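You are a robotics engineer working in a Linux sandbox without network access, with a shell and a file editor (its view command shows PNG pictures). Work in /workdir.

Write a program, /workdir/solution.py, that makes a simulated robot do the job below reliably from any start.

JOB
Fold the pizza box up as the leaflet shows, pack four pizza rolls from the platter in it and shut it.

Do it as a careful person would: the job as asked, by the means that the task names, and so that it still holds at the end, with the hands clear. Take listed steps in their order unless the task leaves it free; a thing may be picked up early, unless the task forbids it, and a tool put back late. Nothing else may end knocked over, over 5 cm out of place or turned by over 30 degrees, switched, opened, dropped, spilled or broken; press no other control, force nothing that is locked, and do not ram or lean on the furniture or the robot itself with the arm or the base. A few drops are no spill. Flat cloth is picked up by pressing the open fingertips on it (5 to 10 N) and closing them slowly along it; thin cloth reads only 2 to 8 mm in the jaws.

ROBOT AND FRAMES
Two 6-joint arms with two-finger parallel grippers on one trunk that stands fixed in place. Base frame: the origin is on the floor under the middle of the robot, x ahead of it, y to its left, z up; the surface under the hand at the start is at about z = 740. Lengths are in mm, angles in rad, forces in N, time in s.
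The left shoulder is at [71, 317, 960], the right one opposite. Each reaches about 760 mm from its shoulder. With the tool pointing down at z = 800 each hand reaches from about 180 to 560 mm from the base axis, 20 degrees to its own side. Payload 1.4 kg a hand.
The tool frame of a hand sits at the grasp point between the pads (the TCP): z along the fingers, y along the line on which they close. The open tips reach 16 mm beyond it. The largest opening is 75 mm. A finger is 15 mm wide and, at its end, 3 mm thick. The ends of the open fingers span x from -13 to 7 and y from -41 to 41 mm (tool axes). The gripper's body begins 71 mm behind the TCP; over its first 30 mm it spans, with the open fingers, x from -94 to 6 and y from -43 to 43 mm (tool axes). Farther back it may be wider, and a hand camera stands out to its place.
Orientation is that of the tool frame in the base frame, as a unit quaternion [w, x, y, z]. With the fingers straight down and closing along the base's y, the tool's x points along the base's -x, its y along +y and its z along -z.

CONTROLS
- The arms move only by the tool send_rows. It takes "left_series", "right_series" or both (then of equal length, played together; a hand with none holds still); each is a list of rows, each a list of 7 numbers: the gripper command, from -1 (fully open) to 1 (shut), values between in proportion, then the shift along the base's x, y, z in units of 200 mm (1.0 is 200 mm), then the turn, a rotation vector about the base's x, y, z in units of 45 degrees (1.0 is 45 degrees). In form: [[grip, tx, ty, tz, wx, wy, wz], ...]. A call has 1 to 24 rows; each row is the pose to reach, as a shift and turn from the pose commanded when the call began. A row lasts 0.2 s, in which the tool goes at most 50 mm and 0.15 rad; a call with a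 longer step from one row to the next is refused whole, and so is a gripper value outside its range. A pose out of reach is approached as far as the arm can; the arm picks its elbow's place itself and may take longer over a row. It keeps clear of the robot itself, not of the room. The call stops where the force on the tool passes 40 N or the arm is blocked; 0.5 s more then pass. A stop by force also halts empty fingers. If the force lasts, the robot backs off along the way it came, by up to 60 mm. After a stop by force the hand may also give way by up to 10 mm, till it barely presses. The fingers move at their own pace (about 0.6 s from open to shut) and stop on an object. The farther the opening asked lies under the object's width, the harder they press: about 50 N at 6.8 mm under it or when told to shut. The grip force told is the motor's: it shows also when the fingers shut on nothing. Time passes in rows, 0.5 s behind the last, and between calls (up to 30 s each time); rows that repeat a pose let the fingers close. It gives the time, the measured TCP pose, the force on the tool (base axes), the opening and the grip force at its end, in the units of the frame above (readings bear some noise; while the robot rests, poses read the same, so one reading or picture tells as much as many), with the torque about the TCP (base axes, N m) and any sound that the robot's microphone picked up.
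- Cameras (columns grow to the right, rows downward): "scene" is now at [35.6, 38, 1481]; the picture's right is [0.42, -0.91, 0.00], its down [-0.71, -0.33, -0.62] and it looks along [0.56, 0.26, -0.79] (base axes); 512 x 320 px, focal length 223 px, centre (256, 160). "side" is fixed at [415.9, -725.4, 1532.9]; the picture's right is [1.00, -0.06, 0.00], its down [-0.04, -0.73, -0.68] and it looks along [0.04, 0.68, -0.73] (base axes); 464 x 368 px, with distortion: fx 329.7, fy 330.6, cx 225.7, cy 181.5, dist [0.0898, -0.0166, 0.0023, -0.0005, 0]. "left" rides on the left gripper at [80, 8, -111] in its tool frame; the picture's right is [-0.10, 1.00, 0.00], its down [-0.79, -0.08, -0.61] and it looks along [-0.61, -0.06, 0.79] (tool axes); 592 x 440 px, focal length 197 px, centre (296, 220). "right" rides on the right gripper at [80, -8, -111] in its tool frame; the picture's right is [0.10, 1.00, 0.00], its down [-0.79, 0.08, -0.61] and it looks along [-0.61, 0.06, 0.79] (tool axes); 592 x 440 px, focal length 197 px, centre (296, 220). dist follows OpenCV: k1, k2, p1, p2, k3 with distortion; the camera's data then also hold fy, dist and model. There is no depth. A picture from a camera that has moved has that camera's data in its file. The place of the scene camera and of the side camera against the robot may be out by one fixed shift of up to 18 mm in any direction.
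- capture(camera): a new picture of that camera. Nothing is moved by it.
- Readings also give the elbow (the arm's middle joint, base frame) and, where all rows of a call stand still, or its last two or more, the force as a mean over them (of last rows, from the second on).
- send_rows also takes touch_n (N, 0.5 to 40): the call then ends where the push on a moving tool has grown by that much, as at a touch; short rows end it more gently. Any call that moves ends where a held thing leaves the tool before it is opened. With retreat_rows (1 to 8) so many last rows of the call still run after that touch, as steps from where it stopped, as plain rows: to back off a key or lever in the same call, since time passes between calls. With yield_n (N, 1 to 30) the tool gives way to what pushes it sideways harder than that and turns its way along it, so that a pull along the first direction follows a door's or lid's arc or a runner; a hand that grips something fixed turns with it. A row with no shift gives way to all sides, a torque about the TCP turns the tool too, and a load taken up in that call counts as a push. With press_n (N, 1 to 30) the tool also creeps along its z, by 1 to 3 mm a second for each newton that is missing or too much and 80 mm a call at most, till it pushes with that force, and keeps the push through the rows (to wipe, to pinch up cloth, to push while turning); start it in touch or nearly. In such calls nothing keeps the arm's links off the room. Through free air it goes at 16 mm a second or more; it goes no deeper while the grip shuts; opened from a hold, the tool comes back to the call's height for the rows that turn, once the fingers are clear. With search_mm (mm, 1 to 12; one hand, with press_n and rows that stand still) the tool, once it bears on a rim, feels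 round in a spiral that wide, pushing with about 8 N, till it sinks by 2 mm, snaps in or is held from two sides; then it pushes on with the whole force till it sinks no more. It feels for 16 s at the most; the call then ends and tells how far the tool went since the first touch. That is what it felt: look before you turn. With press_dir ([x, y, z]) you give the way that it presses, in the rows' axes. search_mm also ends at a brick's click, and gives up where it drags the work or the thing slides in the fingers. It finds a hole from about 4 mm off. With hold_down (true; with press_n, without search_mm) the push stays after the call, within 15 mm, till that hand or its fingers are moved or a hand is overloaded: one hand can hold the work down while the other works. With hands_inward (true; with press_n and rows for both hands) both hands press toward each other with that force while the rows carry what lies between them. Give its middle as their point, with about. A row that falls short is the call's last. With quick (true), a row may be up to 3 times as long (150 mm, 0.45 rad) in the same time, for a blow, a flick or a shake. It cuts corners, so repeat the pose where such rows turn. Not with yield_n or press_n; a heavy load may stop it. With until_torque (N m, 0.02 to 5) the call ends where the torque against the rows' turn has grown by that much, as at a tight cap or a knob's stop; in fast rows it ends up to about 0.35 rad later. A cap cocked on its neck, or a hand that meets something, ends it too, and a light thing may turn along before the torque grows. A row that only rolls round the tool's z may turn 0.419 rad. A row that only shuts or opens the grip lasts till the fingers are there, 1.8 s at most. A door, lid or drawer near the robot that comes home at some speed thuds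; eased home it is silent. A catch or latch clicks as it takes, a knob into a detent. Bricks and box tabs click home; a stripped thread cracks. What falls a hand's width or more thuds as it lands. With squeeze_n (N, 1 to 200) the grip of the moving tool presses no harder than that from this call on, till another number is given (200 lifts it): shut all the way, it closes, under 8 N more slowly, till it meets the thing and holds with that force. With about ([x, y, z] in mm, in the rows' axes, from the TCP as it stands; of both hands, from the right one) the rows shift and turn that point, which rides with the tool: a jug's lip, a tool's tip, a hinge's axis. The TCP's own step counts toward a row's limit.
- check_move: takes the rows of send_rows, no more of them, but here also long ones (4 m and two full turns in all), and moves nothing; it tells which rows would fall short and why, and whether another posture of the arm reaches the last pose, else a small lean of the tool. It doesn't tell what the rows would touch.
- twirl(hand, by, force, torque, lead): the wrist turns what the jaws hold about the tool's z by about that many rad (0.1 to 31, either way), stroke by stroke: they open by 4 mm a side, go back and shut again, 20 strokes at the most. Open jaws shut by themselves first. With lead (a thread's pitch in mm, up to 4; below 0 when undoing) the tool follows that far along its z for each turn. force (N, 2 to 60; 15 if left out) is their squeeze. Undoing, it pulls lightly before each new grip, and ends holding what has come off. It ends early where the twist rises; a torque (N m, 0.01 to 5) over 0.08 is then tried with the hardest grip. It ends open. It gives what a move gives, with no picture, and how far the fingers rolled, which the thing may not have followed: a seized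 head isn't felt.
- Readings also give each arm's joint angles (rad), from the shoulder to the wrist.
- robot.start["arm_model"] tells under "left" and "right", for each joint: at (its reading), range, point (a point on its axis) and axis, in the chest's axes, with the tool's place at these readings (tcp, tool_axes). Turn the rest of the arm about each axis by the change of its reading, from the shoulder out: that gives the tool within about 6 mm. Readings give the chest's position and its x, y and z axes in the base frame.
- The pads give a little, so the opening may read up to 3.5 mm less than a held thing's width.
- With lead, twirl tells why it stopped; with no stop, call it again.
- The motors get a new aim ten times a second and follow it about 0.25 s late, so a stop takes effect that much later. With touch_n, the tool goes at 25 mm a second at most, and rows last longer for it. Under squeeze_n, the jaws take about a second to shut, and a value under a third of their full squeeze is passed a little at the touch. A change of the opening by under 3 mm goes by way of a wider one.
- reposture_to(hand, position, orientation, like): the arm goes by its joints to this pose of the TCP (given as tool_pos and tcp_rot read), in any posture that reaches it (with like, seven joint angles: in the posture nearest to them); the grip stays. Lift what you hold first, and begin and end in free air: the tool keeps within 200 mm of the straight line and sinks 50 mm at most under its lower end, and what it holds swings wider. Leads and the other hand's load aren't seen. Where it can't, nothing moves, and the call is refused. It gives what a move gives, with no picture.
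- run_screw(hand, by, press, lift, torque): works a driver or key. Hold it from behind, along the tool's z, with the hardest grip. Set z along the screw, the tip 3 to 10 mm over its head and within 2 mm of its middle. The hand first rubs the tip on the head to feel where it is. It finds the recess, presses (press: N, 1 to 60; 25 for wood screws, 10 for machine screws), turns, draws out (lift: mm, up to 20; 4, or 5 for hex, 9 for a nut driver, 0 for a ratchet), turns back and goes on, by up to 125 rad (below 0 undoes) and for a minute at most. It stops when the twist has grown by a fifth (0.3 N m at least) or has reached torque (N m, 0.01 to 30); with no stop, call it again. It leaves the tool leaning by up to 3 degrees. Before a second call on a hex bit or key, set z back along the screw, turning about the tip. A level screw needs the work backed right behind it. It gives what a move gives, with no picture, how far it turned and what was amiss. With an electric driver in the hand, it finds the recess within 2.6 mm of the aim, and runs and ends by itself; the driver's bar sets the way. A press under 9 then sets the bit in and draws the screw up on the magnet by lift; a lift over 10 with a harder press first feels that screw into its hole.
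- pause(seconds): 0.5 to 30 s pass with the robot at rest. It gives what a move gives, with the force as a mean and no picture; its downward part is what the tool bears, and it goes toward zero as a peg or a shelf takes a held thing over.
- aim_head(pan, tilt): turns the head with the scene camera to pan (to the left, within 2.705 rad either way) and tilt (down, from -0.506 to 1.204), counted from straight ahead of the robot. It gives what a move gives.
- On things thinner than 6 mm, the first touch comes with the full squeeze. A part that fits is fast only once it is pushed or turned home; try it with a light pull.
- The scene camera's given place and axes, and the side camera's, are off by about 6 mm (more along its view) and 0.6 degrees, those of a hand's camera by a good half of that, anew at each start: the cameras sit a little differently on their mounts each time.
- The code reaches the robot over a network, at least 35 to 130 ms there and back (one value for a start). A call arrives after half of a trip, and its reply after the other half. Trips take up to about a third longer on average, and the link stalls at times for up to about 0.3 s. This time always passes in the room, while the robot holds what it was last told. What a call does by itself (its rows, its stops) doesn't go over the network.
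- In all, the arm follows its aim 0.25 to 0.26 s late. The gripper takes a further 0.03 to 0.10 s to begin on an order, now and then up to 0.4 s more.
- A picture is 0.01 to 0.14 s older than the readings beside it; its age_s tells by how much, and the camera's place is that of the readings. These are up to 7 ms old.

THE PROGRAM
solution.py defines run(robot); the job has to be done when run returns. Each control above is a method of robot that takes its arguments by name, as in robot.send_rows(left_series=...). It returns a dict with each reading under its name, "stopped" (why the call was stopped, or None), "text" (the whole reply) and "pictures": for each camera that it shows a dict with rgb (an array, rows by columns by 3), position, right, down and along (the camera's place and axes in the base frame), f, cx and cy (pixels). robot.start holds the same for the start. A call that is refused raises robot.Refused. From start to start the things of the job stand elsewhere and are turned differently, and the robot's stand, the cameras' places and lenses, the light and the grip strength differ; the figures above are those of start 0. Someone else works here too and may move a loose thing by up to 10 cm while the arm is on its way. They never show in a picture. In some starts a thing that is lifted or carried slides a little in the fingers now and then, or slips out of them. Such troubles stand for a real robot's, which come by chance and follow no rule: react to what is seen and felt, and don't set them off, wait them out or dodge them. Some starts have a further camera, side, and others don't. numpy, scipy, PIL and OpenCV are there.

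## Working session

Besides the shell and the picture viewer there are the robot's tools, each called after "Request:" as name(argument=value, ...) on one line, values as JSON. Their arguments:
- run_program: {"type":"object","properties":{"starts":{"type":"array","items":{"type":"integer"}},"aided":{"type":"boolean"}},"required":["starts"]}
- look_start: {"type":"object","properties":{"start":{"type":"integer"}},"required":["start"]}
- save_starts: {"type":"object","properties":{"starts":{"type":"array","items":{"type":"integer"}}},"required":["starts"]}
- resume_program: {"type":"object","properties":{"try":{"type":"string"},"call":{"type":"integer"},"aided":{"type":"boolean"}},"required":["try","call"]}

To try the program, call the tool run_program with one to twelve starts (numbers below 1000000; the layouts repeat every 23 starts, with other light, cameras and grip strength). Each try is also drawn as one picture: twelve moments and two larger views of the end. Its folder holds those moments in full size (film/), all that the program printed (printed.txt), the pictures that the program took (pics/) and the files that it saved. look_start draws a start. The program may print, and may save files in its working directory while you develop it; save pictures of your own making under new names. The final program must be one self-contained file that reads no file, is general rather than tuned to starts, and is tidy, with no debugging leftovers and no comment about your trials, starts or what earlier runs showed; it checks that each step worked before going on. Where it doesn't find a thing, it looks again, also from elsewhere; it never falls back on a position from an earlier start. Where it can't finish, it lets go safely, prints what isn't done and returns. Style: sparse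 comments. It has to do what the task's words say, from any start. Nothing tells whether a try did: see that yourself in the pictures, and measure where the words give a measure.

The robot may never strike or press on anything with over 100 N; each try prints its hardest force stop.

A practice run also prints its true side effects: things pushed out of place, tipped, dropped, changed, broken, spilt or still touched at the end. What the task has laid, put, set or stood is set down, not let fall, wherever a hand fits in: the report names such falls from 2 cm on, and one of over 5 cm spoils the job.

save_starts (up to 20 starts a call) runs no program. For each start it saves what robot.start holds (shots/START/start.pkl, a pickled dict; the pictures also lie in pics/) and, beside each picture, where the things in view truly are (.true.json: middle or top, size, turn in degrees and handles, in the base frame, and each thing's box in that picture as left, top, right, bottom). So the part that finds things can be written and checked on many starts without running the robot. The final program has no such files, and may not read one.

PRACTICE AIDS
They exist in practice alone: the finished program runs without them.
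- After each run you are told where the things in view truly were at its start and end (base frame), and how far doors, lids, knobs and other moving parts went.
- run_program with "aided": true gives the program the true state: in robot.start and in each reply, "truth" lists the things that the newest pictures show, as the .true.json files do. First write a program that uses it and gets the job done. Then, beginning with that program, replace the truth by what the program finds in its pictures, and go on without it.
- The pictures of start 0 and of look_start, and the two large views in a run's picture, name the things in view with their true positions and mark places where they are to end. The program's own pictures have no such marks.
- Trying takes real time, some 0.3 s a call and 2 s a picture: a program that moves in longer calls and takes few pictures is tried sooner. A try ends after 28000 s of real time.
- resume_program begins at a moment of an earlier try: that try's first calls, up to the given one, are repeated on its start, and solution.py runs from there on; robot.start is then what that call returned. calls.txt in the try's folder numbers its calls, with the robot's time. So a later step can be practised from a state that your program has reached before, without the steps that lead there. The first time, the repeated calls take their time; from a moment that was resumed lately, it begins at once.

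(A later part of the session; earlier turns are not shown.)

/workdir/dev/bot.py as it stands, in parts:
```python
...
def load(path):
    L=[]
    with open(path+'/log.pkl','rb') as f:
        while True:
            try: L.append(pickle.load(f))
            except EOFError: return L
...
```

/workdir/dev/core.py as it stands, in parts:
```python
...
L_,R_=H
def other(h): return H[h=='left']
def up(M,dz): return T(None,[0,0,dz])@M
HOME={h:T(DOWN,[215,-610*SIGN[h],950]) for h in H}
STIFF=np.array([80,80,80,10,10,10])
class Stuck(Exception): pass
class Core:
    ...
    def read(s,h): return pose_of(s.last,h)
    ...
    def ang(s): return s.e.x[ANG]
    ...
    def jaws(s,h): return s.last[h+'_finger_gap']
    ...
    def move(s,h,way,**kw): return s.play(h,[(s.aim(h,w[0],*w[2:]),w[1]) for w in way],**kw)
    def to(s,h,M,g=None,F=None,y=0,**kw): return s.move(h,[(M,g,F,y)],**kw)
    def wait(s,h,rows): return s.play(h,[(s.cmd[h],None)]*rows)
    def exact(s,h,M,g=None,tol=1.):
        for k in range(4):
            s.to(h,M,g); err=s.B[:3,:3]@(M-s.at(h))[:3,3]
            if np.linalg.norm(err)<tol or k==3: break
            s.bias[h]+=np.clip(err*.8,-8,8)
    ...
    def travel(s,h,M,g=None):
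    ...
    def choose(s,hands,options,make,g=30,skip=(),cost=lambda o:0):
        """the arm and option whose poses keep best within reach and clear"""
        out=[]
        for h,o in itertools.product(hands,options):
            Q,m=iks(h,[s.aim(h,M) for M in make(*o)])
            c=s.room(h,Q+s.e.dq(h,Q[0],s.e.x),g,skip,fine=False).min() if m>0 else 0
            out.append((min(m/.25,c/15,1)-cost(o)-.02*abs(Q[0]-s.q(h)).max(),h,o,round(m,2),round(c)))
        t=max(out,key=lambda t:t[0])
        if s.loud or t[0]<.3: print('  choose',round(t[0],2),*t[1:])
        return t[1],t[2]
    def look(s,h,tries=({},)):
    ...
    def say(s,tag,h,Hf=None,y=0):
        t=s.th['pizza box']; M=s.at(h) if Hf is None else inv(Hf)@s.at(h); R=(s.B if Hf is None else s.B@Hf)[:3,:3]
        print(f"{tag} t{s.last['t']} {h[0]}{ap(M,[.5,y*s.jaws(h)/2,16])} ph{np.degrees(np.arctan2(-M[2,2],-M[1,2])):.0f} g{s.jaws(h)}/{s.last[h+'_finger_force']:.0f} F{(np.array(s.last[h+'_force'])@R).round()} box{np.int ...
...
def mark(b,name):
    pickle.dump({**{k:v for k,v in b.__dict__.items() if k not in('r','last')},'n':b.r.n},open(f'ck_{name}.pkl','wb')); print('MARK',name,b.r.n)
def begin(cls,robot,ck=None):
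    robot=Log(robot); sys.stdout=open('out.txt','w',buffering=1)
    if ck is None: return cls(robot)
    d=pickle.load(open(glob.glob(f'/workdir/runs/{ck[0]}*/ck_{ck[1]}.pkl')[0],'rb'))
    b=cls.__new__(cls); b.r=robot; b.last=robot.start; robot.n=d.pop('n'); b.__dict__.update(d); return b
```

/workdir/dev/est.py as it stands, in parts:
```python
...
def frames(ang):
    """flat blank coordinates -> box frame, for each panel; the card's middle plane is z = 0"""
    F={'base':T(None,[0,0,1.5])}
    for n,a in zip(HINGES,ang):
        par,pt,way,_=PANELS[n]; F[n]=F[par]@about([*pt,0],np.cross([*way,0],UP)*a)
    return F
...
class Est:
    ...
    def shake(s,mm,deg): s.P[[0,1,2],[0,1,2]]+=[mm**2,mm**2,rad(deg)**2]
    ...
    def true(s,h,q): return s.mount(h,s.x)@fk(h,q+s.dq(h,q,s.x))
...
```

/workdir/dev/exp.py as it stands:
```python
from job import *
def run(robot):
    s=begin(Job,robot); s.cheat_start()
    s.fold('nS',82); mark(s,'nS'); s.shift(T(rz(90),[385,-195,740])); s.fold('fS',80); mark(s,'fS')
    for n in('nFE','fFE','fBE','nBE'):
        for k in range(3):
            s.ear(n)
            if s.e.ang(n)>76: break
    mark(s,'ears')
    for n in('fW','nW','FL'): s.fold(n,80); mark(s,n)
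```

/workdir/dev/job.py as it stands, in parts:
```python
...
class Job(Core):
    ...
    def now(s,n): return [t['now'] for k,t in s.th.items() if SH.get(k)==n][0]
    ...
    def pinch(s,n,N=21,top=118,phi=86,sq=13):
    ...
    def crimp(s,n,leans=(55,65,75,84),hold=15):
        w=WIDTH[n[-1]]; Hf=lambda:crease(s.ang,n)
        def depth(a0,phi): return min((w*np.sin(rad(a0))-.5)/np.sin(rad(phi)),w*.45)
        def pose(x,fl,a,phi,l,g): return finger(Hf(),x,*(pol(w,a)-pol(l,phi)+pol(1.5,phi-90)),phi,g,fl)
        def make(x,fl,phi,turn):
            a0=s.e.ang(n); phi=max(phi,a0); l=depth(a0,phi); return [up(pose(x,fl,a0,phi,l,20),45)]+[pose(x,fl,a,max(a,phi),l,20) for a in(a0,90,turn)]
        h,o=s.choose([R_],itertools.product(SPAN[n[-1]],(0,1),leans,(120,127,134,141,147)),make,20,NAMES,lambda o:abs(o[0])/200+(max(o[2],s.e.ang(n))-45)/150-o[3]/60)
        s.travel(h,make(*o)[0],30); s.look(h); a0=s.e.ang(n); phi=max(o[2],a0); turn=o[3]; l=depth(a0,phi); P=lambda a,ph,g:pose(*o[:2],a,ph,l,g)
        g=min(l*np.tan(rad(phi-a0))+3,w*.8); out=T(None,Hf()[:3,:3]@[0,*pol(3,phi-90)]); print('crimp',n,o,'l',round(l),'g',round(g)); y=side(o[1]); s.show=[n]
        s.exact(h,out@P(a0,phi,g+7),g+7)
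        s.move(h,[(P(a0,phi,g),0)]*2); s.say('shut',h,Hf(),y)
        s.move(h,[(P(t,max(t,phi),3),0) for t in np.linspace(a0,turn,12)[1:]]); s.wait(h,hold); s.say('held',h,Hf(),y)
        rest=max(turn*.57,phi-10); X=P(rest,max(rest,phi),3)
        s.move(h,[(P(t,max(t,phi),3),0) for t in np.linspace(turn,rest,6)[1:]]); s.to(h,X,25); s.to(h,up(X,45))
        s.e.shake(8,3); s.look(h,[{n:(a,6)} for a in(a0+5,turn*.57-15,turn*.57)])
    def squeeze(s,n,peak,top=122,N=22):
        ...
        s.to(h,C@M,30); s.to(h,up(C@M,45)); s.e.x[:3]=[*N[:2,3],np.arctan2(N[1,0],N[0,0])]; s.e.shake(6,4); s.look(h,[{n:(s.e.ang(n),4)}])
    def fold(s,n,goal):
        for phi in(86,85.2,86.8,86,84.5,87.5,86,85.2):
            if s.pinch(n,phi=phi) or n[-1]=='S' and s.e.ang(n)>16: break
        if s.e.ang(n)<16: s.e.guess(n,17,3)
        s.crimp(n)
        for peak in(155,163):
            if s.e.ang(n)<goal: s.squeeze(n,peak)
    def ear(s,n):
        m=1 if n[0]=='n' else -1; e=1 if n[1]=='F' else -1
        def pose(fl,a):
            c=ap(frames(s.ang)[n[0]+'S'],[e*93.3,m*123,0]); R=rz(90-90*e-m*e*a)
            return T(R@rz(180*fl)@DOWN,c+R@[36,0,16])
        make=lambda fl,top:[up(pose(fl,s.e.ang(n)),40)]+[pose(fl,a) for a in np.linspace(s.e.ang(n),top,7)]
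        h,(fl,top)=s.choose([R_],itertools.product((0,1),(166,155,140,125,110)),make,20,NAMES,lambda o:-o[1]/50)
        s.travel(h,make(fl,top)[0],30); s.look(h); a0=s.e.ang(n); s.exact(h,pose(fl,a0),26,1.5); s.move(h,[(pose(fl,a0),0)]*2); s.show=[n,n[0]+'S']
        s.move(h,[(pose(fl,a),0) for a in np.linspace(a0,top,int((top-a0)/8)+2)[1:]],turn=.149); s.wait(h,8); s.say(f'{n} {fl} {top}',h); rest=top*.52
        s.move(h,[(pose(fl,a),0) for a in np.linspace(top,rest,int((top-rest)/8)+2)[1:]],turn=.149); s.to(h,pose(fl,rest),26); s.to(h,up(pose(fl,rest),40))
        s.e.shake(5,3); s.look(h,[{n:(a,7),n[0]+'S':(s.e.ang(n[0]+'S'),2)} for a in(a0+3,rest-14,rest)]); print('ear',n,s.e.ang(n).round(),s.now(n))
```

View /workdir/start0/pics/000_scene.png

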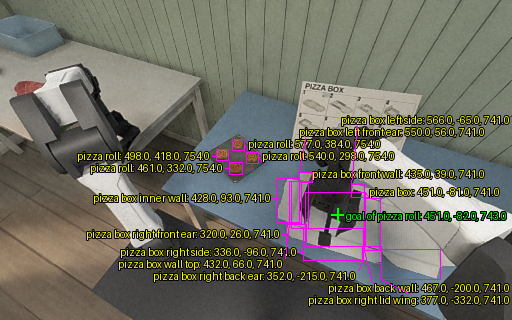

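View /workdir/runs/039_start58/film.png

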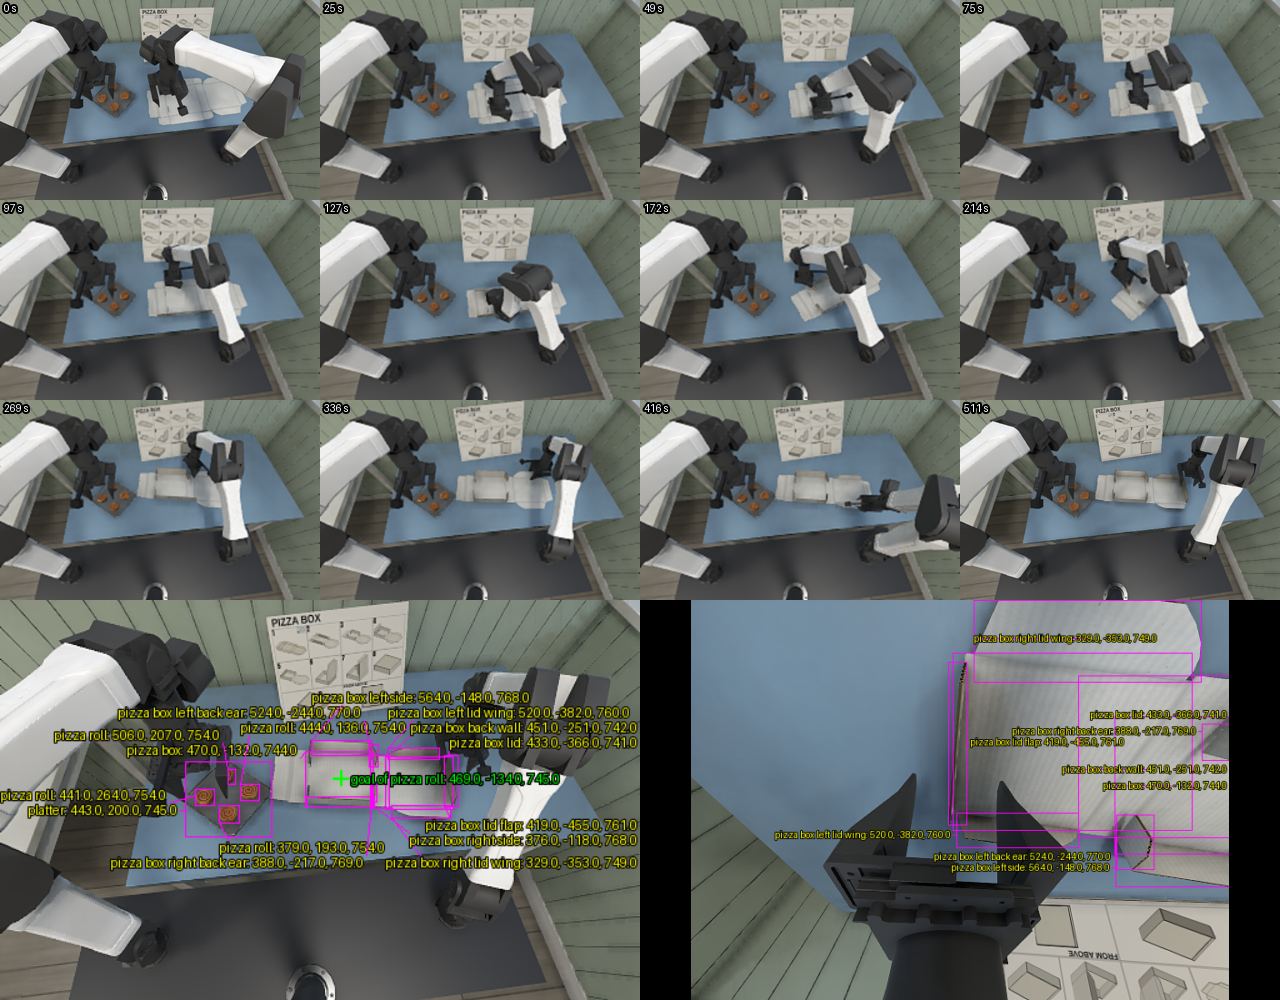

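```bash
cd /workdir; head -60 runs/039_start58/out.txt | cut -c1-220; ls tmp | grep -i -E "leaf|l0"
```

```text
pinch nS (0, 0) N21 sq13 phi86 a0.0 87.1 [-17.5   3. ] g74.7/0 F[-1. 23.] | 87.7 [-9.9  1.6] g63.6/5 F[-0. 24.] | g57.4 a41.2 => 17.4
crimp nS (0, 0, 84, 120) l 14 g 36
shut t34.0 r[-0.8 17.8 17.2] ph79 g12.6/52 F[-2.  7. 20.] box[ 406 -199  741],1,0 nS=40
held t41.2 r[ -4.3 -21.   33.1] ph118 g1.9/52 F[0. 0. 2.] box[ 394 -201  741],3,0 nS=118
squeeze nS (0, 0) d 40 end 20.3
rolled t53.6 r[  2.2 -44.4   2. ] ph121 g55.9/0 F[ 1.  2. 23.] box[ 389 -204  741],2,0 nS=94
shut t55.9 r[  1.9 -40.5   3.1] ph122 g20.7/7 F[ 1.  5. 20.] box[ 390 -204  741],2,0 nS=140
held t59.5 r[  2.  -41.4   2.2] ph122 g20.7/7 F[ 1.  5. 19.] box[ 390 -204  741],2,0 nS=143
squeeze nS (0, 0) d 40 end 15.6
rolled t69.2 r[  2.8 -43.9   2. ] ph120 g42.9/0 F[ 0.  7. 22.] box[ 390 -204  741],2,0 nS=109
shut t71.0 r[  2.1 -37.1   4.9] ph122 g15.2/8 F[-1. 10. 20.] box[ 393 -206  741],0,0 nS=140
held t74.6 r[  2.  -37.8   4.3] ph122 g15.2/7 F[ 0.  8. 20.] box[ 393 -206  741],0,0 nS=143
MARK nS 54
shifted t84.4 r[-31.9 101.7  25.2] ph83 g2.2/52 F[-2.  0.  3.] box[ 386 -195  742],-1,0 nS=82
pinch fS (0, 1) N21 sq13 phi86 a0.2 86.4 [-18.4   1.8] g73.3/0 F[-6. 23.] | 87.2 [-12.1   0.7] g61.0/14 F[ 1. 22.] | g42.5 a7.7 => 7.7
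   > 112.4 ['stopped in row 5 (right hand): the arm was blocked (hand on something outside); the commanded pose is now the measured one']
pinch fS (0, 1) N21 sq13 phi85.2 a7.7 86.0 [-19.2   2. ] g73.3/0 F[-6. 21.] | 87.0 [-7.8  0.2] g56.6/9 F[-2. 20.] | g47.7 a18.1 => 18.1
RESYNC [ 2.7 10.1  5.9]
crimp fS (0, 1, 84, 147) l 15 g 36
shut t122.9 r[ 0.5 31.4 24.2] ph85 g10.4/52 F[-1.  5. 10.] box[ 378 -195  741],0,0 fS=45
held t130.3 r[ -1.  -25.5  24.8] ph149 g2.6/53 F[0. 1. 4.] box[ 388 -192  742],1,0 fS=144
  look 20 r [67, 121, 126, 68, 115, 122, 61, 112, 80] (161, 0.7, 1.0) hand [ 0.2 -0.5  0.1] box [-0.6 -0.2  1.7] fS:82/82 fBE:-0/-5 fFE:0/-5
MARK fS 99
  look 21 r [150, 152] (171, 0.87, 0.3) hand [-1.4 -1.2 -0.6] box [-0.6 -1.  -0.1] fFE:0/-5
nFE 0 166 t149.8 r[58.5 85.9 31.6] ph90 g2.2/52 F[ 1. -2.  0.] box[ 375 -195  742],0,0 nFE=164 nS=90
  look 22 r [197, 211, 207, 181, 195, 199, 173, 186, 182] (245, 0.79, 5.6) hand [ 1.8  1.1 -0.3] box [-2.3 -1.3 -1.8] nFE:81/85 nS:85/84 fFE:0/-5 fBE:-0/-5
ear nFE 81.0 84.6
REACH right -0.04
   > 162.1 ['right hand out of reach, approached as far as the arm can: row 23 (row 23: joint 6 at its end (1 is at the shoulder); short by 11.0 mm and 0.052 rad)']
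RESYNC [  3.    2.2 -12.2]
REACH right -0.04
   > 162.9 ['right hand out of reach, approached as far as the arm can: row 1 (row 1: joint 6 at its end (1 is at the shoulder); short by 7.0 mm and 0.035 rad)']
  look 23 r [215, 211, 195] (240, 0.83, 1.6) hand [-0.8  0.9  0.2] box [ 0.4 -0.2 -0.2] fFE:0/-5 nFE:81/85 fBE:-0/-5
REACH right -0.04
REACH right -0.05
REACH right -0.05
REACH right -0.05
fFE 1 166 t174.3 r[ 56.5 -84.7  32.2] ph91 g2.2/51 F[ 1. -1.  0.] box[ 420 -228  741],22,0 fFE=144 fS=89
  look 24 r [-57, -68, -61, -64, -64, -58, -64, -52, -65] (47, 0.19, 13.1) hand [-4.1  9.5  2.8] box [ 16.5 -12.2  13.9] fFE:65/65 fS:80/82 nFE:81/85 fBE:-0/-5
ear fFE 65.0 65.3
  look 25 r [-39, -27, 182] (240, 0.78, 12.0) hand [ 3.2 -5.8 -1.6] box [24.5 -8.   7.8] nFE:82/85 fBE:-0/-5
fFE 1 166 t192.1 r[ 59.9 -80.8  32.9] ph92 g2.2/52 F[0. 2. 1.] box[ 464 -234  749],42,4 fFE=146 fS=84
  look 26 r [-64, -53, -49, -49, -45, -46, 158, 156, 136] (202, 0.82, 11.3) hand [-0.6 -2.6 -3.6] box [28.7 -8.1 14.1] fFE:72/75 fS:83/82 nFE:82/85 fBE:-0/-5
ear fFE 72.0 75.2
  look 27 r [179, 177, 165] (203, 0.81, 1.8) hand [ 3.  -5.3  0.4] box [ 1.6 -5.8 -0.9] fFE:72/75 nFE:82/85 fBE:-0/-5
fFE 1 166 t209.3 r[ 61.1 -78.7  32.3] ph92 g2.2/52 F[ 1. -1.  2.] box[ 469 -229  750],46,5 fFE=156 fS=86
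  look 28 r [164, 164, 169] (182, 0.88, 2.9) hand [ 0.3  1.  -0. ] box [3.8 5.9 2.2] fFE:91/89 fS:83/82 nFE:82/85 fBE:-0/-5
ear fFE 91.0 89.2
REACH right -0.08
  look 29 r [106, 103, 96] (134, 0.71, 0.7) hand [-0.2  2.8  1.8] box [0.1 2.7 0.4] fBE:-0/-5
REACH right -0.05
REACH right -0.08
   > 225.6 ['right hand out of reach, approached as far as the arm can: row 5 (row 5: joint 4 at its end (1 is at the shoulder); short by 1.0 mm and 0.07 rad)']
REACH right -0.08
fBE 1 166 t227.7 r[-123.8  -73.5   32.4] ph91 g2.2/52 F[-2. -2.  0.] box[ 473 -170  741],14,0 fBE=9 fS=90
REACH right -0.08
   > 229.3 ['right hand out of reach, approached as far as the arm can: row 5 (row 5: joint 6 at its end (1 is at the shoulder); short by 4.0 mm and 0.07 rad)']
REACH right -0.08
REACH right -0.08
  look 30 r [-35, -39, -39, -34, -37, -38, 90, 82, 79] (117, 0.82, 11.7) hand [ 3.6 -0.2  0.6] box [-19.8  16.5 -15.4] fBE:3/-5 fS:83/82
l0.png
```

View /workdir/tmp/l0.png

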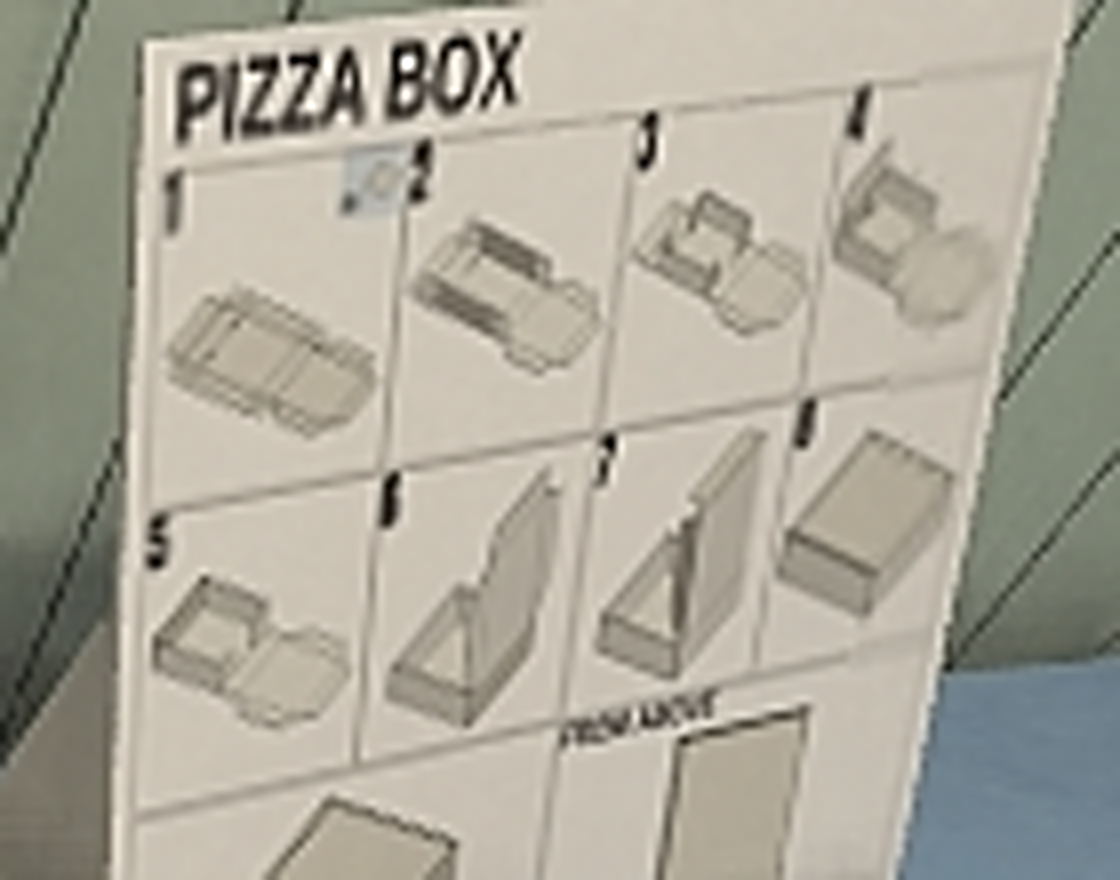

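```bash
cd /workdir; python3 -c "
import json
d=json.load(open('shots/12/pics/000_scene.true.json'))
for t in (d if isinstance(d,list) else d['things'] if 'things' in d else d.values()): print(t)
" | cut -c1-420; sed -n 1,60p runs/039_start58/printed.txt | cut -c1-250; ls runs/039_start58 | grep -v -E '^o[0-9]'
```

```text
{'name': 'pizza box', 'centre': [390.0, -195.0, 741.0], 'size': [183.0, 193.0, 3.0], 'yaw': -178.0, 'tilt': 0, 'foot_top_z': [740.0, 743.0], 'box': [287, 146, 355, 200]}
{'name': 'pizza roll', 'centre': [379.0, 193.0, 754.0], 'size': [52.0, 51.0, 20.0], 'yaw': -41.0, 'tilt': 0, 'foot_top_z': [744.0, 763.0], 'box': [184, 161, 201, 177]}
{'name': 'pizza box inside', 'top': [390.0, -197.0, 743.0], 'size': [156.0, 156.0], 'yaw': -178.0}
{'name': 'pizza roll', 'centre': [506.0, 207.0, 754.0], 'size': [52.0, 51.0, 20.0], 'yaw': -161.0, 'tilt': 0, 'foot_top_z': [744.0, 763.0], 'box': [190, 127, 202, 142]}
{'name': 'pizza roll', 'centre': [441.0, 264.0, 754.0], 'size': [52.0, 51.0, 20.0], 'yaw': 119.0, 'tilt': 0, 'foot_top_z': [744.0, 763.0], 'box': [165, 143, 181, 159]}
{'name': 'pizza roll', 'centre': [444.0, 136.0, 754.0], 'size': [52.0, 51.0, 20.0], 'yaw': 39.0, 'tilt': 0, 'foot_top_z': [744.0, 763.0], 'box': [205, 144, 221, 159]}
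{'name': 'pizza box right front ear', 'centre': [270.0, -76.0, 741.0], 'handles': [[274.0, -54.0, 741.0]], 'moves': 'turns', 'axis': [1.0, 0.03, 0.0], 'pivot': [271.0, -106.0, 741.0], 'now': -0.0, 'shut_open': [90.0, 0.0], 'box': [270, 201, 291, 215]}
{'name': 'pizza box wall top', 'centre': [385.0, -47.0, 741.0], 'moves': 'turns', 'axis': [1.0, 0.03, 0.0], 'pivot': [385.0, -51.0, 741.0], 'now': -0.0, 'shut_open': [90.0, 0.0], 'box': [269, 160, 273, 199]}
{'name': 'pizza box front wall', 'centre': [386.0, -74.0, 741.0], 'moves': 'turns', 'axis': [1.0, 0.03, 0.0], 'pivot': [387.0, -99.0, 741.0], 'now': -0.0, 'shut_open': [90.0, 0.0], 'box': [272, 159, 289, 200]}
{'name': 'pizza box inner wall', 'centre': [384.0, -20.0, 741.0], 'handles': [[384.0, -5.0, 741.0]], 'moves': 'turns', 'axis': [1.0, 0.03, 0.0], 'pivot': [385.0, -44.0, 741.0], 'now': 0.0, 'shut_open': [90.0, 0.0], 'box': [254, 147, 270, 199]}
{'name': 'pizza box right side', 'centre': [274.0, -199.0, 741.0], 'moves': 'turns', 'axis': [-0.03, 1.0, 0.0], 'pivot': [298.0, -198.0, 741.0], 'now': 0.0, 'shut_open': [90.0, 0.0], 'box': [290, 200, 357, 216]}
{'name': 'platter', 'centre': [443.0, 200.0, 745.0], 'size': [180.0, 200.0, 10.0], 'yaw': -41.0, 'tilt': 0, 'foot_top_z': [740.0, 750.0], 'box': [153, 119, 234, 190]}
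{'name': 'pizza box left front ear', 'centre': [501.0, -69.0, 741.0], 'handles': [[491.0, -47.0, 741.0]], 'moves': 'turns', 'axis': [1.0, 0.03, 0.0], 'pivot': [503.0, -98.0, 741.0], 'now': -0.0, 'shut_open': [90.0, 0.0]}
{'name': 'pizza box right back ear', 'centre': [278.0, -319.0, 741.0], 'handles': [[283.0, -339.0, 741.0]], 'moves': 'turns', 'axis': [-1.0, -0.03, 0.0], 'pivot': [277.0, -292.0, 741.0], 'now': 0.0, 'shut_open': [90.0, 0.0], 'box': [354, 201, 375, 216]}
{'name': 'pizza box left side', 'centre': [505.0, -192.0, 741.0], 'moves': 'turns', 'axis': [0.03, -1.0, 0.0], 'pivot': [481.0, -192.0, 741.0], 'now': 0.0, 'shut_open': [90.0, 0.0], 'box': [316, 134, 344, 146]}
{'name': 'pizza box back wall', 'centre': [394.0, -316.0, 741.0], 'moves': 'turns', 'axis': [-1.0, -0.03, 0.0], 'pivot': [393.0, -292.0, 741.0], 'now': -0.0, 'shut_open': [90.0, 0.0], 'box': [345, 146, 371, 200]}
calls.txt
ck_FL.pkl
ck_ears.pkl
ck_fS.pkl
ck_fW.pkl
ck_nS.pkl
ck_nW.pkl
film
film.png
log.pkl
out.txt
pics
printed.txt
solution.py
```

```bash
cd /workdir; python3 - <<'E'
import re
p='dev/core.py'; t=open(p).read()
t=t.replace("def up(M,dz): return T(None,[0,0,dz])@M","def up(M,dz): return T(None,[0,0,dz])@M\ndef back(M,d): return M@T(None,[0,0,-d])")
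t=t.replace("out.append((min(m/.25,c/15,1)-cost(o)","out.append((min(m/.25,c/15,1)-5*(m<.02)-2*(c<0)-cost(o)")
open(p,'w').write(t)
p='dev/job.py'; t=open(p).read()
t=t.replace("return [up(pose(x,fl,a0,phi,l,20),45)]+","return [back(pose(x,fl,a0,phi,l,20),45)]+")
t=t.replace("""        s.exact(h,out@P(a0,phi,g+7),g+7)
        s.move(h,[(P(a0,phi,g),0)]*2); s.say('shut',h,Hf(),y)
        s.move(h,[(P(t,max(t,phi),3),0) for t in np.linspace(a0,turn,12)[1:]]); s.wait(h,hold); s.say('held',h,Hf(),y)
""","""        s.exact(h,back(out@P(a0,phi,g+7),l+8),g+7,1.5); s.exact(h,out@P(a0,phi,g+7),g+7)
        s.move(h,[(P(a0,phi,g),0)]*2); s.say('shut',h,Hf(),y)
        if s.jaws(h)<.8:
            s.to(h,back(P(a0,phi,g),45),30); s.e.shake(5,2); s.look(h,[{n:(a,5)} for a in(a0-12,a0)]); return False
        s.move(h,[(P(t,max(t,phi),3),0) for t in np.linspace(a0,turn,12)[1:]]); s.wait(h,hold); s.say('held',h,Hf(),y); held=.8<s.jaws(h)<5
""")
t=t.replace("s.look(h,[{n:(a,6)} for a in(a0+5,turn*.57-15,turn*.57)])","s.look(h,[{n:(a,5)} for a in([turn*.57-9,turn*.57] if held else[a0,a0+15])]); return held")
a=t.index("    def fold(s,n,goal):")
t=t[:a]+'''    def fold(s,n,goal):
        phis=itertools.cycle((86,85.2,86.8,86,84.5,87.5)); squeezed=0
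        for k in range(12):
            a=s.e.ang(n)
            if a>=goal or squeezed and a>goal-6: return
            if a<15: s.pinch(n,phi=next(phis))
            elif a<52:
                if not s.crimp(n): s.pinch(n,phi=next(phis))
            else: s.squeeze(n,158); squeezed+=1
        raise Stuck(n)
    def ear(s,n,N=6):
        m=1 if n[0]=='n' else -1; e=1 if n[1]=='F' else -1
        def pose(fl,a):
            c=ap(frames(s.ang)[n[0]+'S'],[e*93.3,m*123,0]); R=rz(90-90*e-m*e*a)
            return T(R@rz(180*fl)@DOWN,c+R@[36,0,16])
        make=lambda fl,lead,top:[up(pose(fl,s.e.ang(n)+lead),40)]+[pose(fl,a) for a in np.linspace(s.e.ang(n)+lead,top,7)]
        h,(fl,lead,top)=s.choose([R_],itertools.product((0,1),(0,8,16),(166,158,150,140,125,110)),make,20,NAMES,lambda o:o[1]/100-o[2]/50)
        a0=s.e.ang(n)+lead; s.travel(h,make(fl,lead,top)[0],30); s.look(h); s.exact(h,pose(fl,a0),30,1.5); s.move(h,[(pose(fl,a0),0)]*2); s.show=[n,n[0]+'S']; F=[0,0,-N]
        s.move(h,[(pose(fl,a),0,F) for a in np.linspace(a0,top,int((top-a0)/8)+2)],turn=.149); s.wait(h,8); s.say(f'{n} {fl} {lead} {top}',h); rest=top*.52
        s.move(h,[(pose(fl,a),0,F) for a in np.linspace(top,rest,int((top-rest)/8)+2)[1:]]+[(pose(fl,rest),0)],turn=.149); s.to(h,pose(fl,rest),26); s.to(h,up(pose(fl,rest),40))
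        s.e.shake(5,3); s.look(h,[{n:(a,7),n[0]+'S':(s.e.ang(n[0]+'S'),2)} for a in(a0+3,rest-14,rest)]); print('ear',n,s.e.ang(n).round(),s.now(n))
'''
open(p,'w').write(t)
open('dev/exp.py','w').write('''from job import *
def run(robot):
    s=begin(Job,robot,('039','fS'))
    for n in('nFE','fFE','fBE','nBE'):
        for k in range(3):
            s.ear(n)
            if s.e.ang(n)>76: break
    mark(s,'ears')
    for n in('fW','nW','FL'): s.fold(n,80); mark(s,n)
''')
E
```

```text
(no output)
```

Request:
resume_program(try="039_start58", call=99, aided=true)

```text
start 58: the program ran to its end; ended at 613 s after 354 calls; force stops 1, the hardest at 40 N; side effects: none; picture: runs/040_start58/film.png
truly, at the start (base frame, mm): pizza box middle [390.0, -195.0, 741.0], turned -178.0 degrees; pizza roll middle [379.0, 193.0, 754.0], turned -41.0 degrees; pizza box inside top [390.0, -197.0, 743.0], turned -178.0 degrees; pizza roll middle [506.0, 207.0, 754.0], turned -161.0 degrees; pizza roll middle [441.0, 264.0, 754.0], turned 119.0 degrees; pizza roll middle [444.0, 136.0, 754.0], turned 39.0 degrees; pizza box right front ear middle [270.0, -76.0, 741.0], turned to -0.0 degrees (shut 90.0, open 0.0); pizza box right side middle [274.0, -199.0, 741.0], turned to 0.0 degrees (shut 90.0, open 0.0); pizza box front wall middle [386.0, -74.0, 741.0], turned to -0.0 degrees (shut 90.0, open 0.0); pizza box wall top middle [385.0, -47.0, 741.0], turned to -0.0 degrees (shut 90.0, open 0.0); pizza box inner wall middle [384.0, -20.0, 741.0], turned to 0.0 degrees (shut 90.0, open 0.0); platter middle [443.0, 200.0, 745.0], turned -41.0 degrees; pizza box right back ear middle [278.0, -319.0, 741.0], turned to 0.0 degrees (shut 90.0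, open 0.0); pizza box left front ear middle [501.0, -69.0, 741.0], turned to -0.0 degrees (shut 90.0, open 0.0); pizza box back wall middle [394.0, -316.0, 741.0], turned to -0.0 degrees (shut 90.0, open 0.0); pizza box left side middle [505.0, -192.0, 741.0], turned to 0.0 degrees (shut 90.0, open 0.0)
truly, at the end (base frame, mm): pizza box middle [448.0, -197.0, 741.0], turned -175.0 degrees; pizza roll middle [379.0, 193.0, 754.0], turned -41.0 degrees; pizza box inside top [448.0, -198.0, 743.0], turned -175.0 degrees; pizza roll middle [506.0, 207.0, 754.0], turned -161.0 degrees; pizza roll middle [441.0, 264.0, 754.0], turned 119.0 degrees; pizza roll middle [444.0, 136.0, 754.0], turned 39.0 degrees; pizza box lid flap middle [478.0, -526.0, 761.0], turned to 80.9 degrees (shut 90.0, open 0.0); pizza box right lid wing middle [383.0, -443.0, 760.0], turned to 90.6 degrees (shut 90.0, open 0.0); pizza box lid middle [469.0, -432.0, 741.0], turned to 0.0 degrees (shut 90.0, open 0.0); pizza box left lid wing middle [558.0, -427.0, 760.0], turned to 83.3 degrees (shut 90.0, open 0.0); pizza box back wall middle [459.0, -317.0, 741.0], turned to -0.0 degrees (shut 90.0, open 0.0); pizza box right back ear middle [389.0, -298.0, 769.0], turned to 85.5 degrees (shut 90.0, open 0.0); pizza box left back ear middle [528.0, -286.0, 772.0], turned to 83.7 degrees (shut 90.0, open 0.0); platter middle [443.0, 200.0, 745.0], turned -41.0 degrees; pizza box right side middle [354.0, -205.0, 765.0], turned to 82.8 degrees (shut 90.0, open 0.0); pizza box left side middle [545.0, -188.0, 765.0], turned to 74.4 degrees (shut 90.0, open 0.0)
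truly, parts that move: pizza box right front ear turns from 90 (shut) to 0 (open) degrees: -0 at the start, -13.6 to 158 on the way, 82.9 at the end; pizza box right side turns from 90 (shut) to 0 (open) degrees: 0 at the start, 0 to 142.7 on the way, 82.8 at the end; pizza box front wall turns from 90 (shut) to 0 (open) degrees: -0 at the start, -0 to 6 on the way, 0.4 at the end; pizza box wall top turns from 90 (shut) to 0 (open) degrees: -0 at the start, -0.1 to 0.6 on the way, 0.6 at the end; pizza box inner wall turns from 90 (shut) to 0 (open) degrees: 0 at the start, 0 to 0 on the way, -0 at the end; pizza box right back ear turns from 90 (shut) to 0 (open) degrees: 0 at the start, -13.9 to 166 on the way, 85.5 at the end; pizza box left front ear turns from 90 (shut) to 0 (open) degrees: -0 at the start, -17.8 to 153.9 on the way, 75.1 at the end; pizza box back wall turns from 90 (shut) to 0 (open) degrees: -0 at the start, -2.2 to 1.8 on the way, -0 at the end
```

```bash
cd /workdir; dev/o
```

```text
  look 36 r [158, 153, 142] (172, 0.86, 0.2) hand [ 0.6 -0.1  1. ] box [-0.3  0.6 -0. ] fW:0/0 fBE:89/85 fS:81/74
  choose -4.03 right (-40, 1) 0.03 -27
RESYNC [-1.4 11.3  5.1]
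REACH right -0.08
  look 37 r [167] (175, 0.92, 2.0) hand [-1.1 -0.1 -1.3] box [0.8 0.9 0.1] fBE:89/85 fS:81/74
REACH right -0.05
REACH right -0.04
REACH right -0.03
REACH right -0.04
REACH right -0.04
   > 305.3 ['stopped in row 5 (right hand): the arm was blocked (hand on something outside); the commanded pose is now the measured one']
pinch fW (-40, 1) N21 sq13 phi85.2 a0.2 85.0 [-23.6   0. ] g67.0/0 F[-4. 17.] | 86.6 [-11.8  -1.9] g51.1/14 F[ 7. 18.] | g37.0 a0.2 => 0.2
  look 38 r [165, 160, 150] (176, 0.89, 0.4) hand [0.7 0.4 1.1] box [ 0.2 -0.4 -0.3] fW:0/0 fBE:89/85 fS:81/74
  choose -4.06 right (-40, 1) 0.03 -28
RESYNC [-1.7  8.9  7. ]
  look 39 r [164] (173, 0.91, 0.5) hand [-0.6 -0.  -0.9] box [0.2 0.1 0. ] fBE:89/85 fS:81/74
pinch fW (-40, 1) N21 sq13 phi86.8 a0.2 86.6 [-23.9  -1.3] g67.7/0 F[-6. 18.] | 86.9 [-21.1  -2. ] g59.9/8 F[-5. 18.] | g40.0 a0.2 => 0.2
  look 40 r [163, 163, 149] (173, 0.9, 0.3) hand [-0.   0.2  0.4] box [0.4 0.7 0.1] fW:1/0 fBE:89/85 fS:81/74
  choose -5.33 right (-10, 1) -0.07 0
REACH right -0.08
  look 41 r [180] (191, 0.9, 2.4) hand [0.8 1.1 0.3] box [ 0.9 -1.1 -0.2] fBE:89/85 fS:81/74
REACH right -0.08
REACH right -0.08
REACH right -0.08
REACH right -0.08
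REACH right -0.08
REACH right -0.08
   > 336.9 ['stopped in row 2 (right hand): the arm was blocked (hand on something outside); the commanded pose is now the measured one']
pinch fW (-10, 1) N21 sq13 phi86 a0.2 86.5 [-22.3   5.1] g67.3/0 F[-2. 21.] | 87.1 [-11.9  -0.7] g51.1/8 F[-0. 20.] | g36.6 a0.2 => 0.2
  look 42 r [176, 177, 158] (191, 0.88, 2.9) hand [ 1.5 -0.8  2.4] box [ 0.3 -0.3  0.5] fW:7/0 fBE:89/85 fS:81/74
  choose -5.33 right (-40, 1) -0.03 0
REACH right -0.08
RESYNC [-0.3 10.6 12.3]
REACH right -0.08
  look 43 r [170] (183, 0.88, 1.9) hand [-2.  -0.1 -2.5] box [ 0.8  0.2 -0. ] fW:5/0 fBE:89/85 fS:81/74
REACH right -0.08
REACH right -0.08
REACH right -0.08
REACH right -0.08
REACH right -0.08
REACH right -0.08
   > 352.4 ['stopped in row 5 (right hand): the arm was blocked (hand on something outside); the commanded pose is now the measured one']
pinch fW (-40, 1) N21 sq13 phi84.5 a0.2 85.2 [-22.3   1.1] g67.3/0 F[-2. 19.] | 86.4 [-7.5 -1.7] g46.6/10 F[ 1. 16.] | g37.0 a0.4 => 0.4
  look 44 r [150, 145, 136] (164, 0.86, 1.2) hand [0.6 0.4 0.1] box [ 1.6 -0.9  0.2] fW:5/0 fBE:90/85 fS:81/74
  choose -5.38 right (-10, 1) -0.08 0
REACH right -0.08
  look 45 r [164] (176, 0.88, 1.3) hand [-0.4  0.5  0.4] box [ 0.6 -1.  -0.1] fW:4/0 fBE:90/85 fS:81/74
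REACH right -0.08
REACH right -0.08
REACH right -0.08
REACH right -0.08
REACH right -0.08
REACH right -0.08
REACH right -0.08
pinch fW (-10, 1) N21 sq13 phi87.5 a0.4 86.0 [-30.7   0.8] g66.6/0 F[-1. 19.] | 86.9 [-21.4  -1.1] g56.6/13 F[-0. 19.] | g36.3 a4.1 => 4.1
  look 46 r [66, 113, 95, 185, 168, 161] (202, 0.95, 11.1) hand [ 7.2 -1.5 10.8] box [-3.1  0.3 -0.2] fW:4/4 fBE:90/85 fS:81/74
  choose -5.37 right (-10, 1) -0.08 0
RESYNC [-1.2 10.7  6.7]
REACH right -0.08
  look 47 r [54, 144] (167, 0.85, 6.1) hand [ -5.7   1.4 -10. ] box [4.3 0.3 0.3] fBE:90/85 fS:80/74
REACH right -0.08
REACH right -0.08
REACH right -0.08
REACH right -0.08
REACH right -0.08
REACH right -0.08
REACH right -0.08
pinch fW (-10, 1) N21 sq13 phi86 a4.1 87.7 [-24.1   0.5] g67.7/0 F[-0. 19.] | 87.6 [-18.3  -0.9] g57.4/12 F[ 1. 18.] | g37.0 a18.6 => 18.6
  look 48 r [63, 63, 82, 148, 154, 155] (172, 0.91, 8.1) hand [ 5.3 -1.5  9.6] box [-4.2  0.1 -0.3] fW:21/19 fBE:90/84 fS:80/74
  choose -3.18 right (-10, 1, 84, 147) -0.08 0
REACH right -0.08
  look 49 r [63, 141] (158, 0.9, 6.2) hand [ -7.4   1.1 -10.6] box [ 4.8 -0.4  0.1] fBE:90/84 fS:80/74
crimp fW (-10, 1, 84, 147) l 14 g 30
REACH right -0.08
REACH right -0.08
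REACH right -0.08
REACH right -0.08
REACH right -0.08
REACH right -0.08
REACH right -0.08
REACH right -0.08
REACH right -0.08
shut t398.4 r[-13.    5.7   3.3] ph86 g0.0/40 F[-0. -1.  3.] box[ 446 -194  745],7,2 fW=8
REACH right -0.08
  look 50 r [118, 122, 146, 137] (167, 0.88, 10.1) hand [ 7.9 -0.9 11.2] box [-6.7 -0.2 -1. ] fW:10/14 fBE:90/84 fS:80/74
  choose -5.37 right (-10, 1) -0.08 0
REACH right -0.08
  look 51 r [138] (156, 0.88, 23.2) hand [ -8.8   0.1 -10.4] box [ 2.6 -1.5  0.1] fW:11/14 fBE:90/84 fS:80/74
REACH right -0.08
REACH right -0.08
REACH right -0.08
REACH right -0.08
REACH right -0.08
REACH right -0.08
   > 410.2 ['stopped in row 5 (right hand): the force on the tool passed its limit at 40 N (the readings are from after the stop); the commanded pose is now the me']
pinch fW (-10, 1) N21 sq13 phi85.2 a13.8 85.4 [-26.8  -3.1] g66.6/0 F[-2. 18.] | 87.1 [-12.3   1. ] g51.8/6 F[-0. 19.] | g44.0 a20.2 => 20.2
  look 52 r [172, 173, 157] (183, 0.91, 4.0) hand [ 3.3 -0.3  3.4] box [-0.1  1.3  0.4] fW:19/20 fBE:90/84 fS:80/74
  choose -3.19 right (-10, 1, 84, 147) -0.08 0
REACH right -0.08
  look 53 r [144] (154, 0.9, 5.3) hand [-3.3  0.2 -3.9] box [ 1.3 -0.  -0.3] fBE:90/84 fS:80/74
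crimp fW (-10, 1, 84, 147) l 13 g 30
REACH right -0.08
REACH right -0.08
REACH right -0.08
REACH right -0.08
REACH right -0.08
REACH right -0.08
REACH right -0.08
REACH right -0.08
REACH right -0.08
shut t424.9 r[-15.4  -0.4   3.7] ph84 g0.0/40 F[-1. -1.  4.] box[ 445 -195  742],7,0 fW=13
REACH right -0.08
  look 54 r [111, 108, 146, 142] (168, 0.88, 15.0) hand [10.1 -1.4 12.6] box [-4.4  0.5 -0.5] fW:9/15 fBE:90/84 fS:80/74
  choose -5.37 right (-10, 1) -0.08 0
RESYNC [-1.7 10.9 20.4]
REACH right -0.07
RESYNC [ -0.   -4.  -12.4]
REACH right -0.07
  look 55 r [34, 145] (165, 0.88, 9.7) hand [ -7.9   2.3 -11.7] box [ 6.  -1.1  0.2] fW:11/15 fBE:90/84 fS:80/74
REACH right -0.08
REACH right -0.08
REACH right -0.08
REACH right -0.08
REACH right -0.08
pinch fW (-10, 1) N21 sq13 phi86.8 a15.2 87.1 [-23.3  -1.3] g66.6/0 F[-3. 18.] | 87.1 [-18.8  -1.2] g54.8/9 F[ 0. 17.] | g35.5 a25.6 => 25.6
  look 56 r [144, 151, 155] (166, 0.91, 9.6) hand [ 1.8 -0.4  2.6] box [-5.7  3.2 -1.6] fW:27/26 fBE:90/84 fS:80/74
  choose -3.19 right (-10, 1, 84, 147) -0.08 0
REACH right -0.08
  look 57 r [158] (168, 0.9, 1.3) hand [-2.6  0.4 -2.7] box [0.1 0.3 0. ] fBE:90/84 fS:80/74
crimp fW (-10, 1, 84, 147) l 18 g 30
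REACH right -0.08
REACH right -0.08
REACH right -0.08
REACH right -0.08
REACH right -0.08
REACH right -0.08
REACH right -0.08
REACH right -0.08
REACH right -0.08
shut t453.3 r[-10.7  18.9   2.3] ph86 g0.0/38 F[1. 1. 1.] box[ 437 -197  756],6,9 fW=10
REACH right -0.08
  look 58 r [149, 144] (161, 0.87, 1.3) hand [ 0.6 -0.3 -0.2] box [-2.9 -2.2 -0.3] fW:16/19 fBE:90/84 fS:80/74
  choose -5.37 right (-10, 1) -0.08 0
REACH right -0.06
  look 59 r [159] (169, 0.9, 3.0) hand [-1.6  0.  -1.7] box [ 0.7 -0.1 -0. ] fBE:90/84 fS:80/74
   > 464.5 ['stopped in row 5 (right hand): the arm was blocked (hand on something outside); the commanded pose is now the measured one']
pinch fW (-10, 1) N21 sq13 phi86 a18.8 86.4 [-23.6  -2.3] g65.5/0 F[-6. 18.] | 86.5 [-18.   -3.5] g52.9/11 F[-2. 19.] | g36.6 a25.9 => 25.9
  look 60 r [159, 161, 163] (174, 0.91, 6.6) hand [ 2.9 -0.4  3.2] box [-4.   1.9 -1.8] fW:32/26 fBE:90/84 fS:80/74
  choose -3.19 right (-10, 1, 84, 147) -0.08 0
REACH right -0.08
RESYNC [-0.9 11.1  9.4]
REACH right -0.08
  look 61 r [154] (167, 0.87, 0.6) hand [-0.4 -0.1 -0.5] box [-0.4  0.1  0.1] fW:32/26 fBE:90/84 fS:80/74
crimp fW (-10, 1, 84, 147) l 18 g 26
REACH right -0.08
REACH right -0.08
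REACH right -0.08
REACH right -0.08
REACH right -0.08
   > 477.0 ['right hand out of reach, approached as far as the arm can: row 1 (row 1: joint 4 at its end (1 is at the shoulder); short by 24.0 mm and 0.0 rad)']
REACH right -0.08
REACH right -0.08
REACH right -0.08
REACH right -0.08
shut t480.7 r[-8.8 18.9 24.6] ph84 g1.9/52 F[ 0. -2.  4.] box[ 447 -195  742],5,0 fW=83
REACH right -0.08
held t488.3 r[ -8.9 -12.4  16.5] ph147 g1.9/52 F[-0. -0.  1.] box[ 447 -195  742],5,0 fW=147
  look 62 r [133, 142] (151, 0.9, 0.9) hand [-0.6  0.2 -0.8] box [ 5.6 -1.   0.2] fW:83/84 fBE:90/84 fS:80/74
MARK fW 363
RESYNC [ -0.1   6.7 -17.4]
  look 63 r [175] (185, 0.91, 3.8) hand [ 0.6  0.3 -0.4] box [-0.9 -1.8 -0.1] fBE:90/84 fS:80/74
pinch nW (20, 0) N21 sq13 phi86 a0.6 85.7 [-19.6   3.1] g67.3/0 F[-1. 23.] | 87.2 [-7.8  0.6] g53.3/5 F[ 2. 22.] | g38.5 a6.8 => 6.8
  look 64 r [171, 165, 166] (178, 0.93, 1.9) hand [-0.4 -0.1 -0.3] box [-2.5  0.3 -0.4] nW:3/7 fBE:90/84 fS:80/74
  look 65 r [173] (182, 0.91, 1.4) hand [-0.1  0.4 -0.3] box [-0.3 -0.2 -0. ] nW:4/7 fBE:90/84 fS:80/74
pinch nW (20, 0) N21 sq13 phi85.2 a6.8 85.1 [-20.3   3.4] g67.3/0 F[ 1. 25.] | 87.1 [-2.8  0. ] g47.4/11 F[ 5. 25.] | g37.7 a40.4 => 18.2
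  look 66 r [154, 167, 164] (175, 0.92, 0.9) hand [ 0.3 -0.6  0.4] box [ 0.5 -0.4  0.2] nW:15/18 fBE:90/84 fS:80/74
  look 67 r [171] (180, 0.91, 0.4) hand [-0.1  0.1 -0.1] box [ 0.1 -0.1 -0. ] nW:16/18 fBE:90/84 fS:80/74
pinch nW (20, 0) N21 sq13 phi86.8 a18.2 86.7 [-21.6   2. ] g66.6/0 F[ 0. 22.] | 87.4 [-15.5   0.5] g56.2/9 F[ 2. 22.] | g38.5 a56.2 => 29.6
  look 68 r [145, 149, 152] (165, 0.87, 2.9) hand [-0.5 -0.7  0.5] box [2.7 1.4 0.7] nW:32/30 fBE:90/84 fS:80/74
  look 69 r [162] (177, 0.86, 0.4) hand [-0.4  0.1 -0. ] box [0.1 0.2 0. ] fBE:90/84 fS:80/74
crimp nW (20, 0, 84, 120) l 18 g 26
shut t543.7 r[ 9.8 -3.  21.1] ph78 g2.2/52 F[0. 2. 8.] box[ 452 -201  742],6,0 nW=77
held t550.9 r[ 15.5 -15.1  21.9] ph118 g2.2/52 F[-0.  2.  0.] box[ 454 -198  743],4,1 nW=117
  look 70 r [171, 174] (190, 0.86, 0.5) hand [ 0.2 -0.2  0.2] box [ 0.1 -3.5  0.1] nW:67/66 fBE:90/84 nS:85/83 fS:80/74
squeeze nW (20, 0) d 40 end 18.7
  look 71 r [156, 151, 139] (173, 0.84, 1.2) hand [-0.1  0.7 -0.3] box [-0.1  0.2  0.2] fBE:90/84 nS:85/83 fS:80/74
rolled t563.8 r[ 23.8 -42.9  -0.8] ph120 g51.1/0 F[ 1.  6. 23.] box[ 444 -199  742],5,0 nW=94
shut t565.9 r[ 24.4 -43.6  -1.4] ph119 g16.3/0 F[ 1.  8. 23.] box[ 444 -199  742],5,0 nW=158
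held t569.4 r[ 24.4 -43.8  -1.4] ph119 g16.3/0 F[ 0.  8. 23.] box[ 444 -199  742],5,0 nW=158
  look 72 r [182, 180, 171] (195, 0.92, 16.7) hand [ 0.1 -0.1 -0.2] box [ 0.  -0.8 -0.1] nW:89/91 fBE:90/84 nS:85/83 fS:80/74
MARK nW 425
  look 73 r [223] (245, 0.85, 2.0) hand [-0.6  0.6 -0.4] box [ 0.7 -0.4  0. ] nW:88/91 fBE:90/84
pinch FL (35, 1) N21 sq13 phi86 a1.2 87.6 [-22.3  -1.4] g67.3/0 F[ 2. 21.] | 87.3 [-21.2  -1.4] g59.6/12 F[ 0. 21.] | g37.7 a36.0 => 20.4
  look 74 r [154, 157, 178] (198, 0.85, 6.8) hand [ 0.2 -1.2  0.2] box [-0.1  6.5  0.1] FL:20/20 nW:88/91 fBE:90/84
  look 75 r [226] (246, 0.86, 0.9) hand [-0.3  0.4  0.4] box [ 0.4  0.4 -0.1] nW:88/91 fBE:90/84
crimp FL (35, 1, 84, 141) l 13 g 30
shut t601.3 r[37. 10. 28.] ph82 g2.2/52 F[-2. -0. 10.] box[ 443 -193  742],5,0 FL=80
held t608.6 r[ 34.6 -19.3  20. ] ph142 g1.9/52 F[-0.  0.  2.] box[ 446 -197  742],5,0 FL=142
  look 76 r [231, 247] (271, 0.85, 0.5) hand [ 0.4 -0.1  0. ] box [ 2.7 -1.8 -0. ] FL:82/81 nW:88/91 fBE:90/84 fS:80/74
MARK FL 453
```

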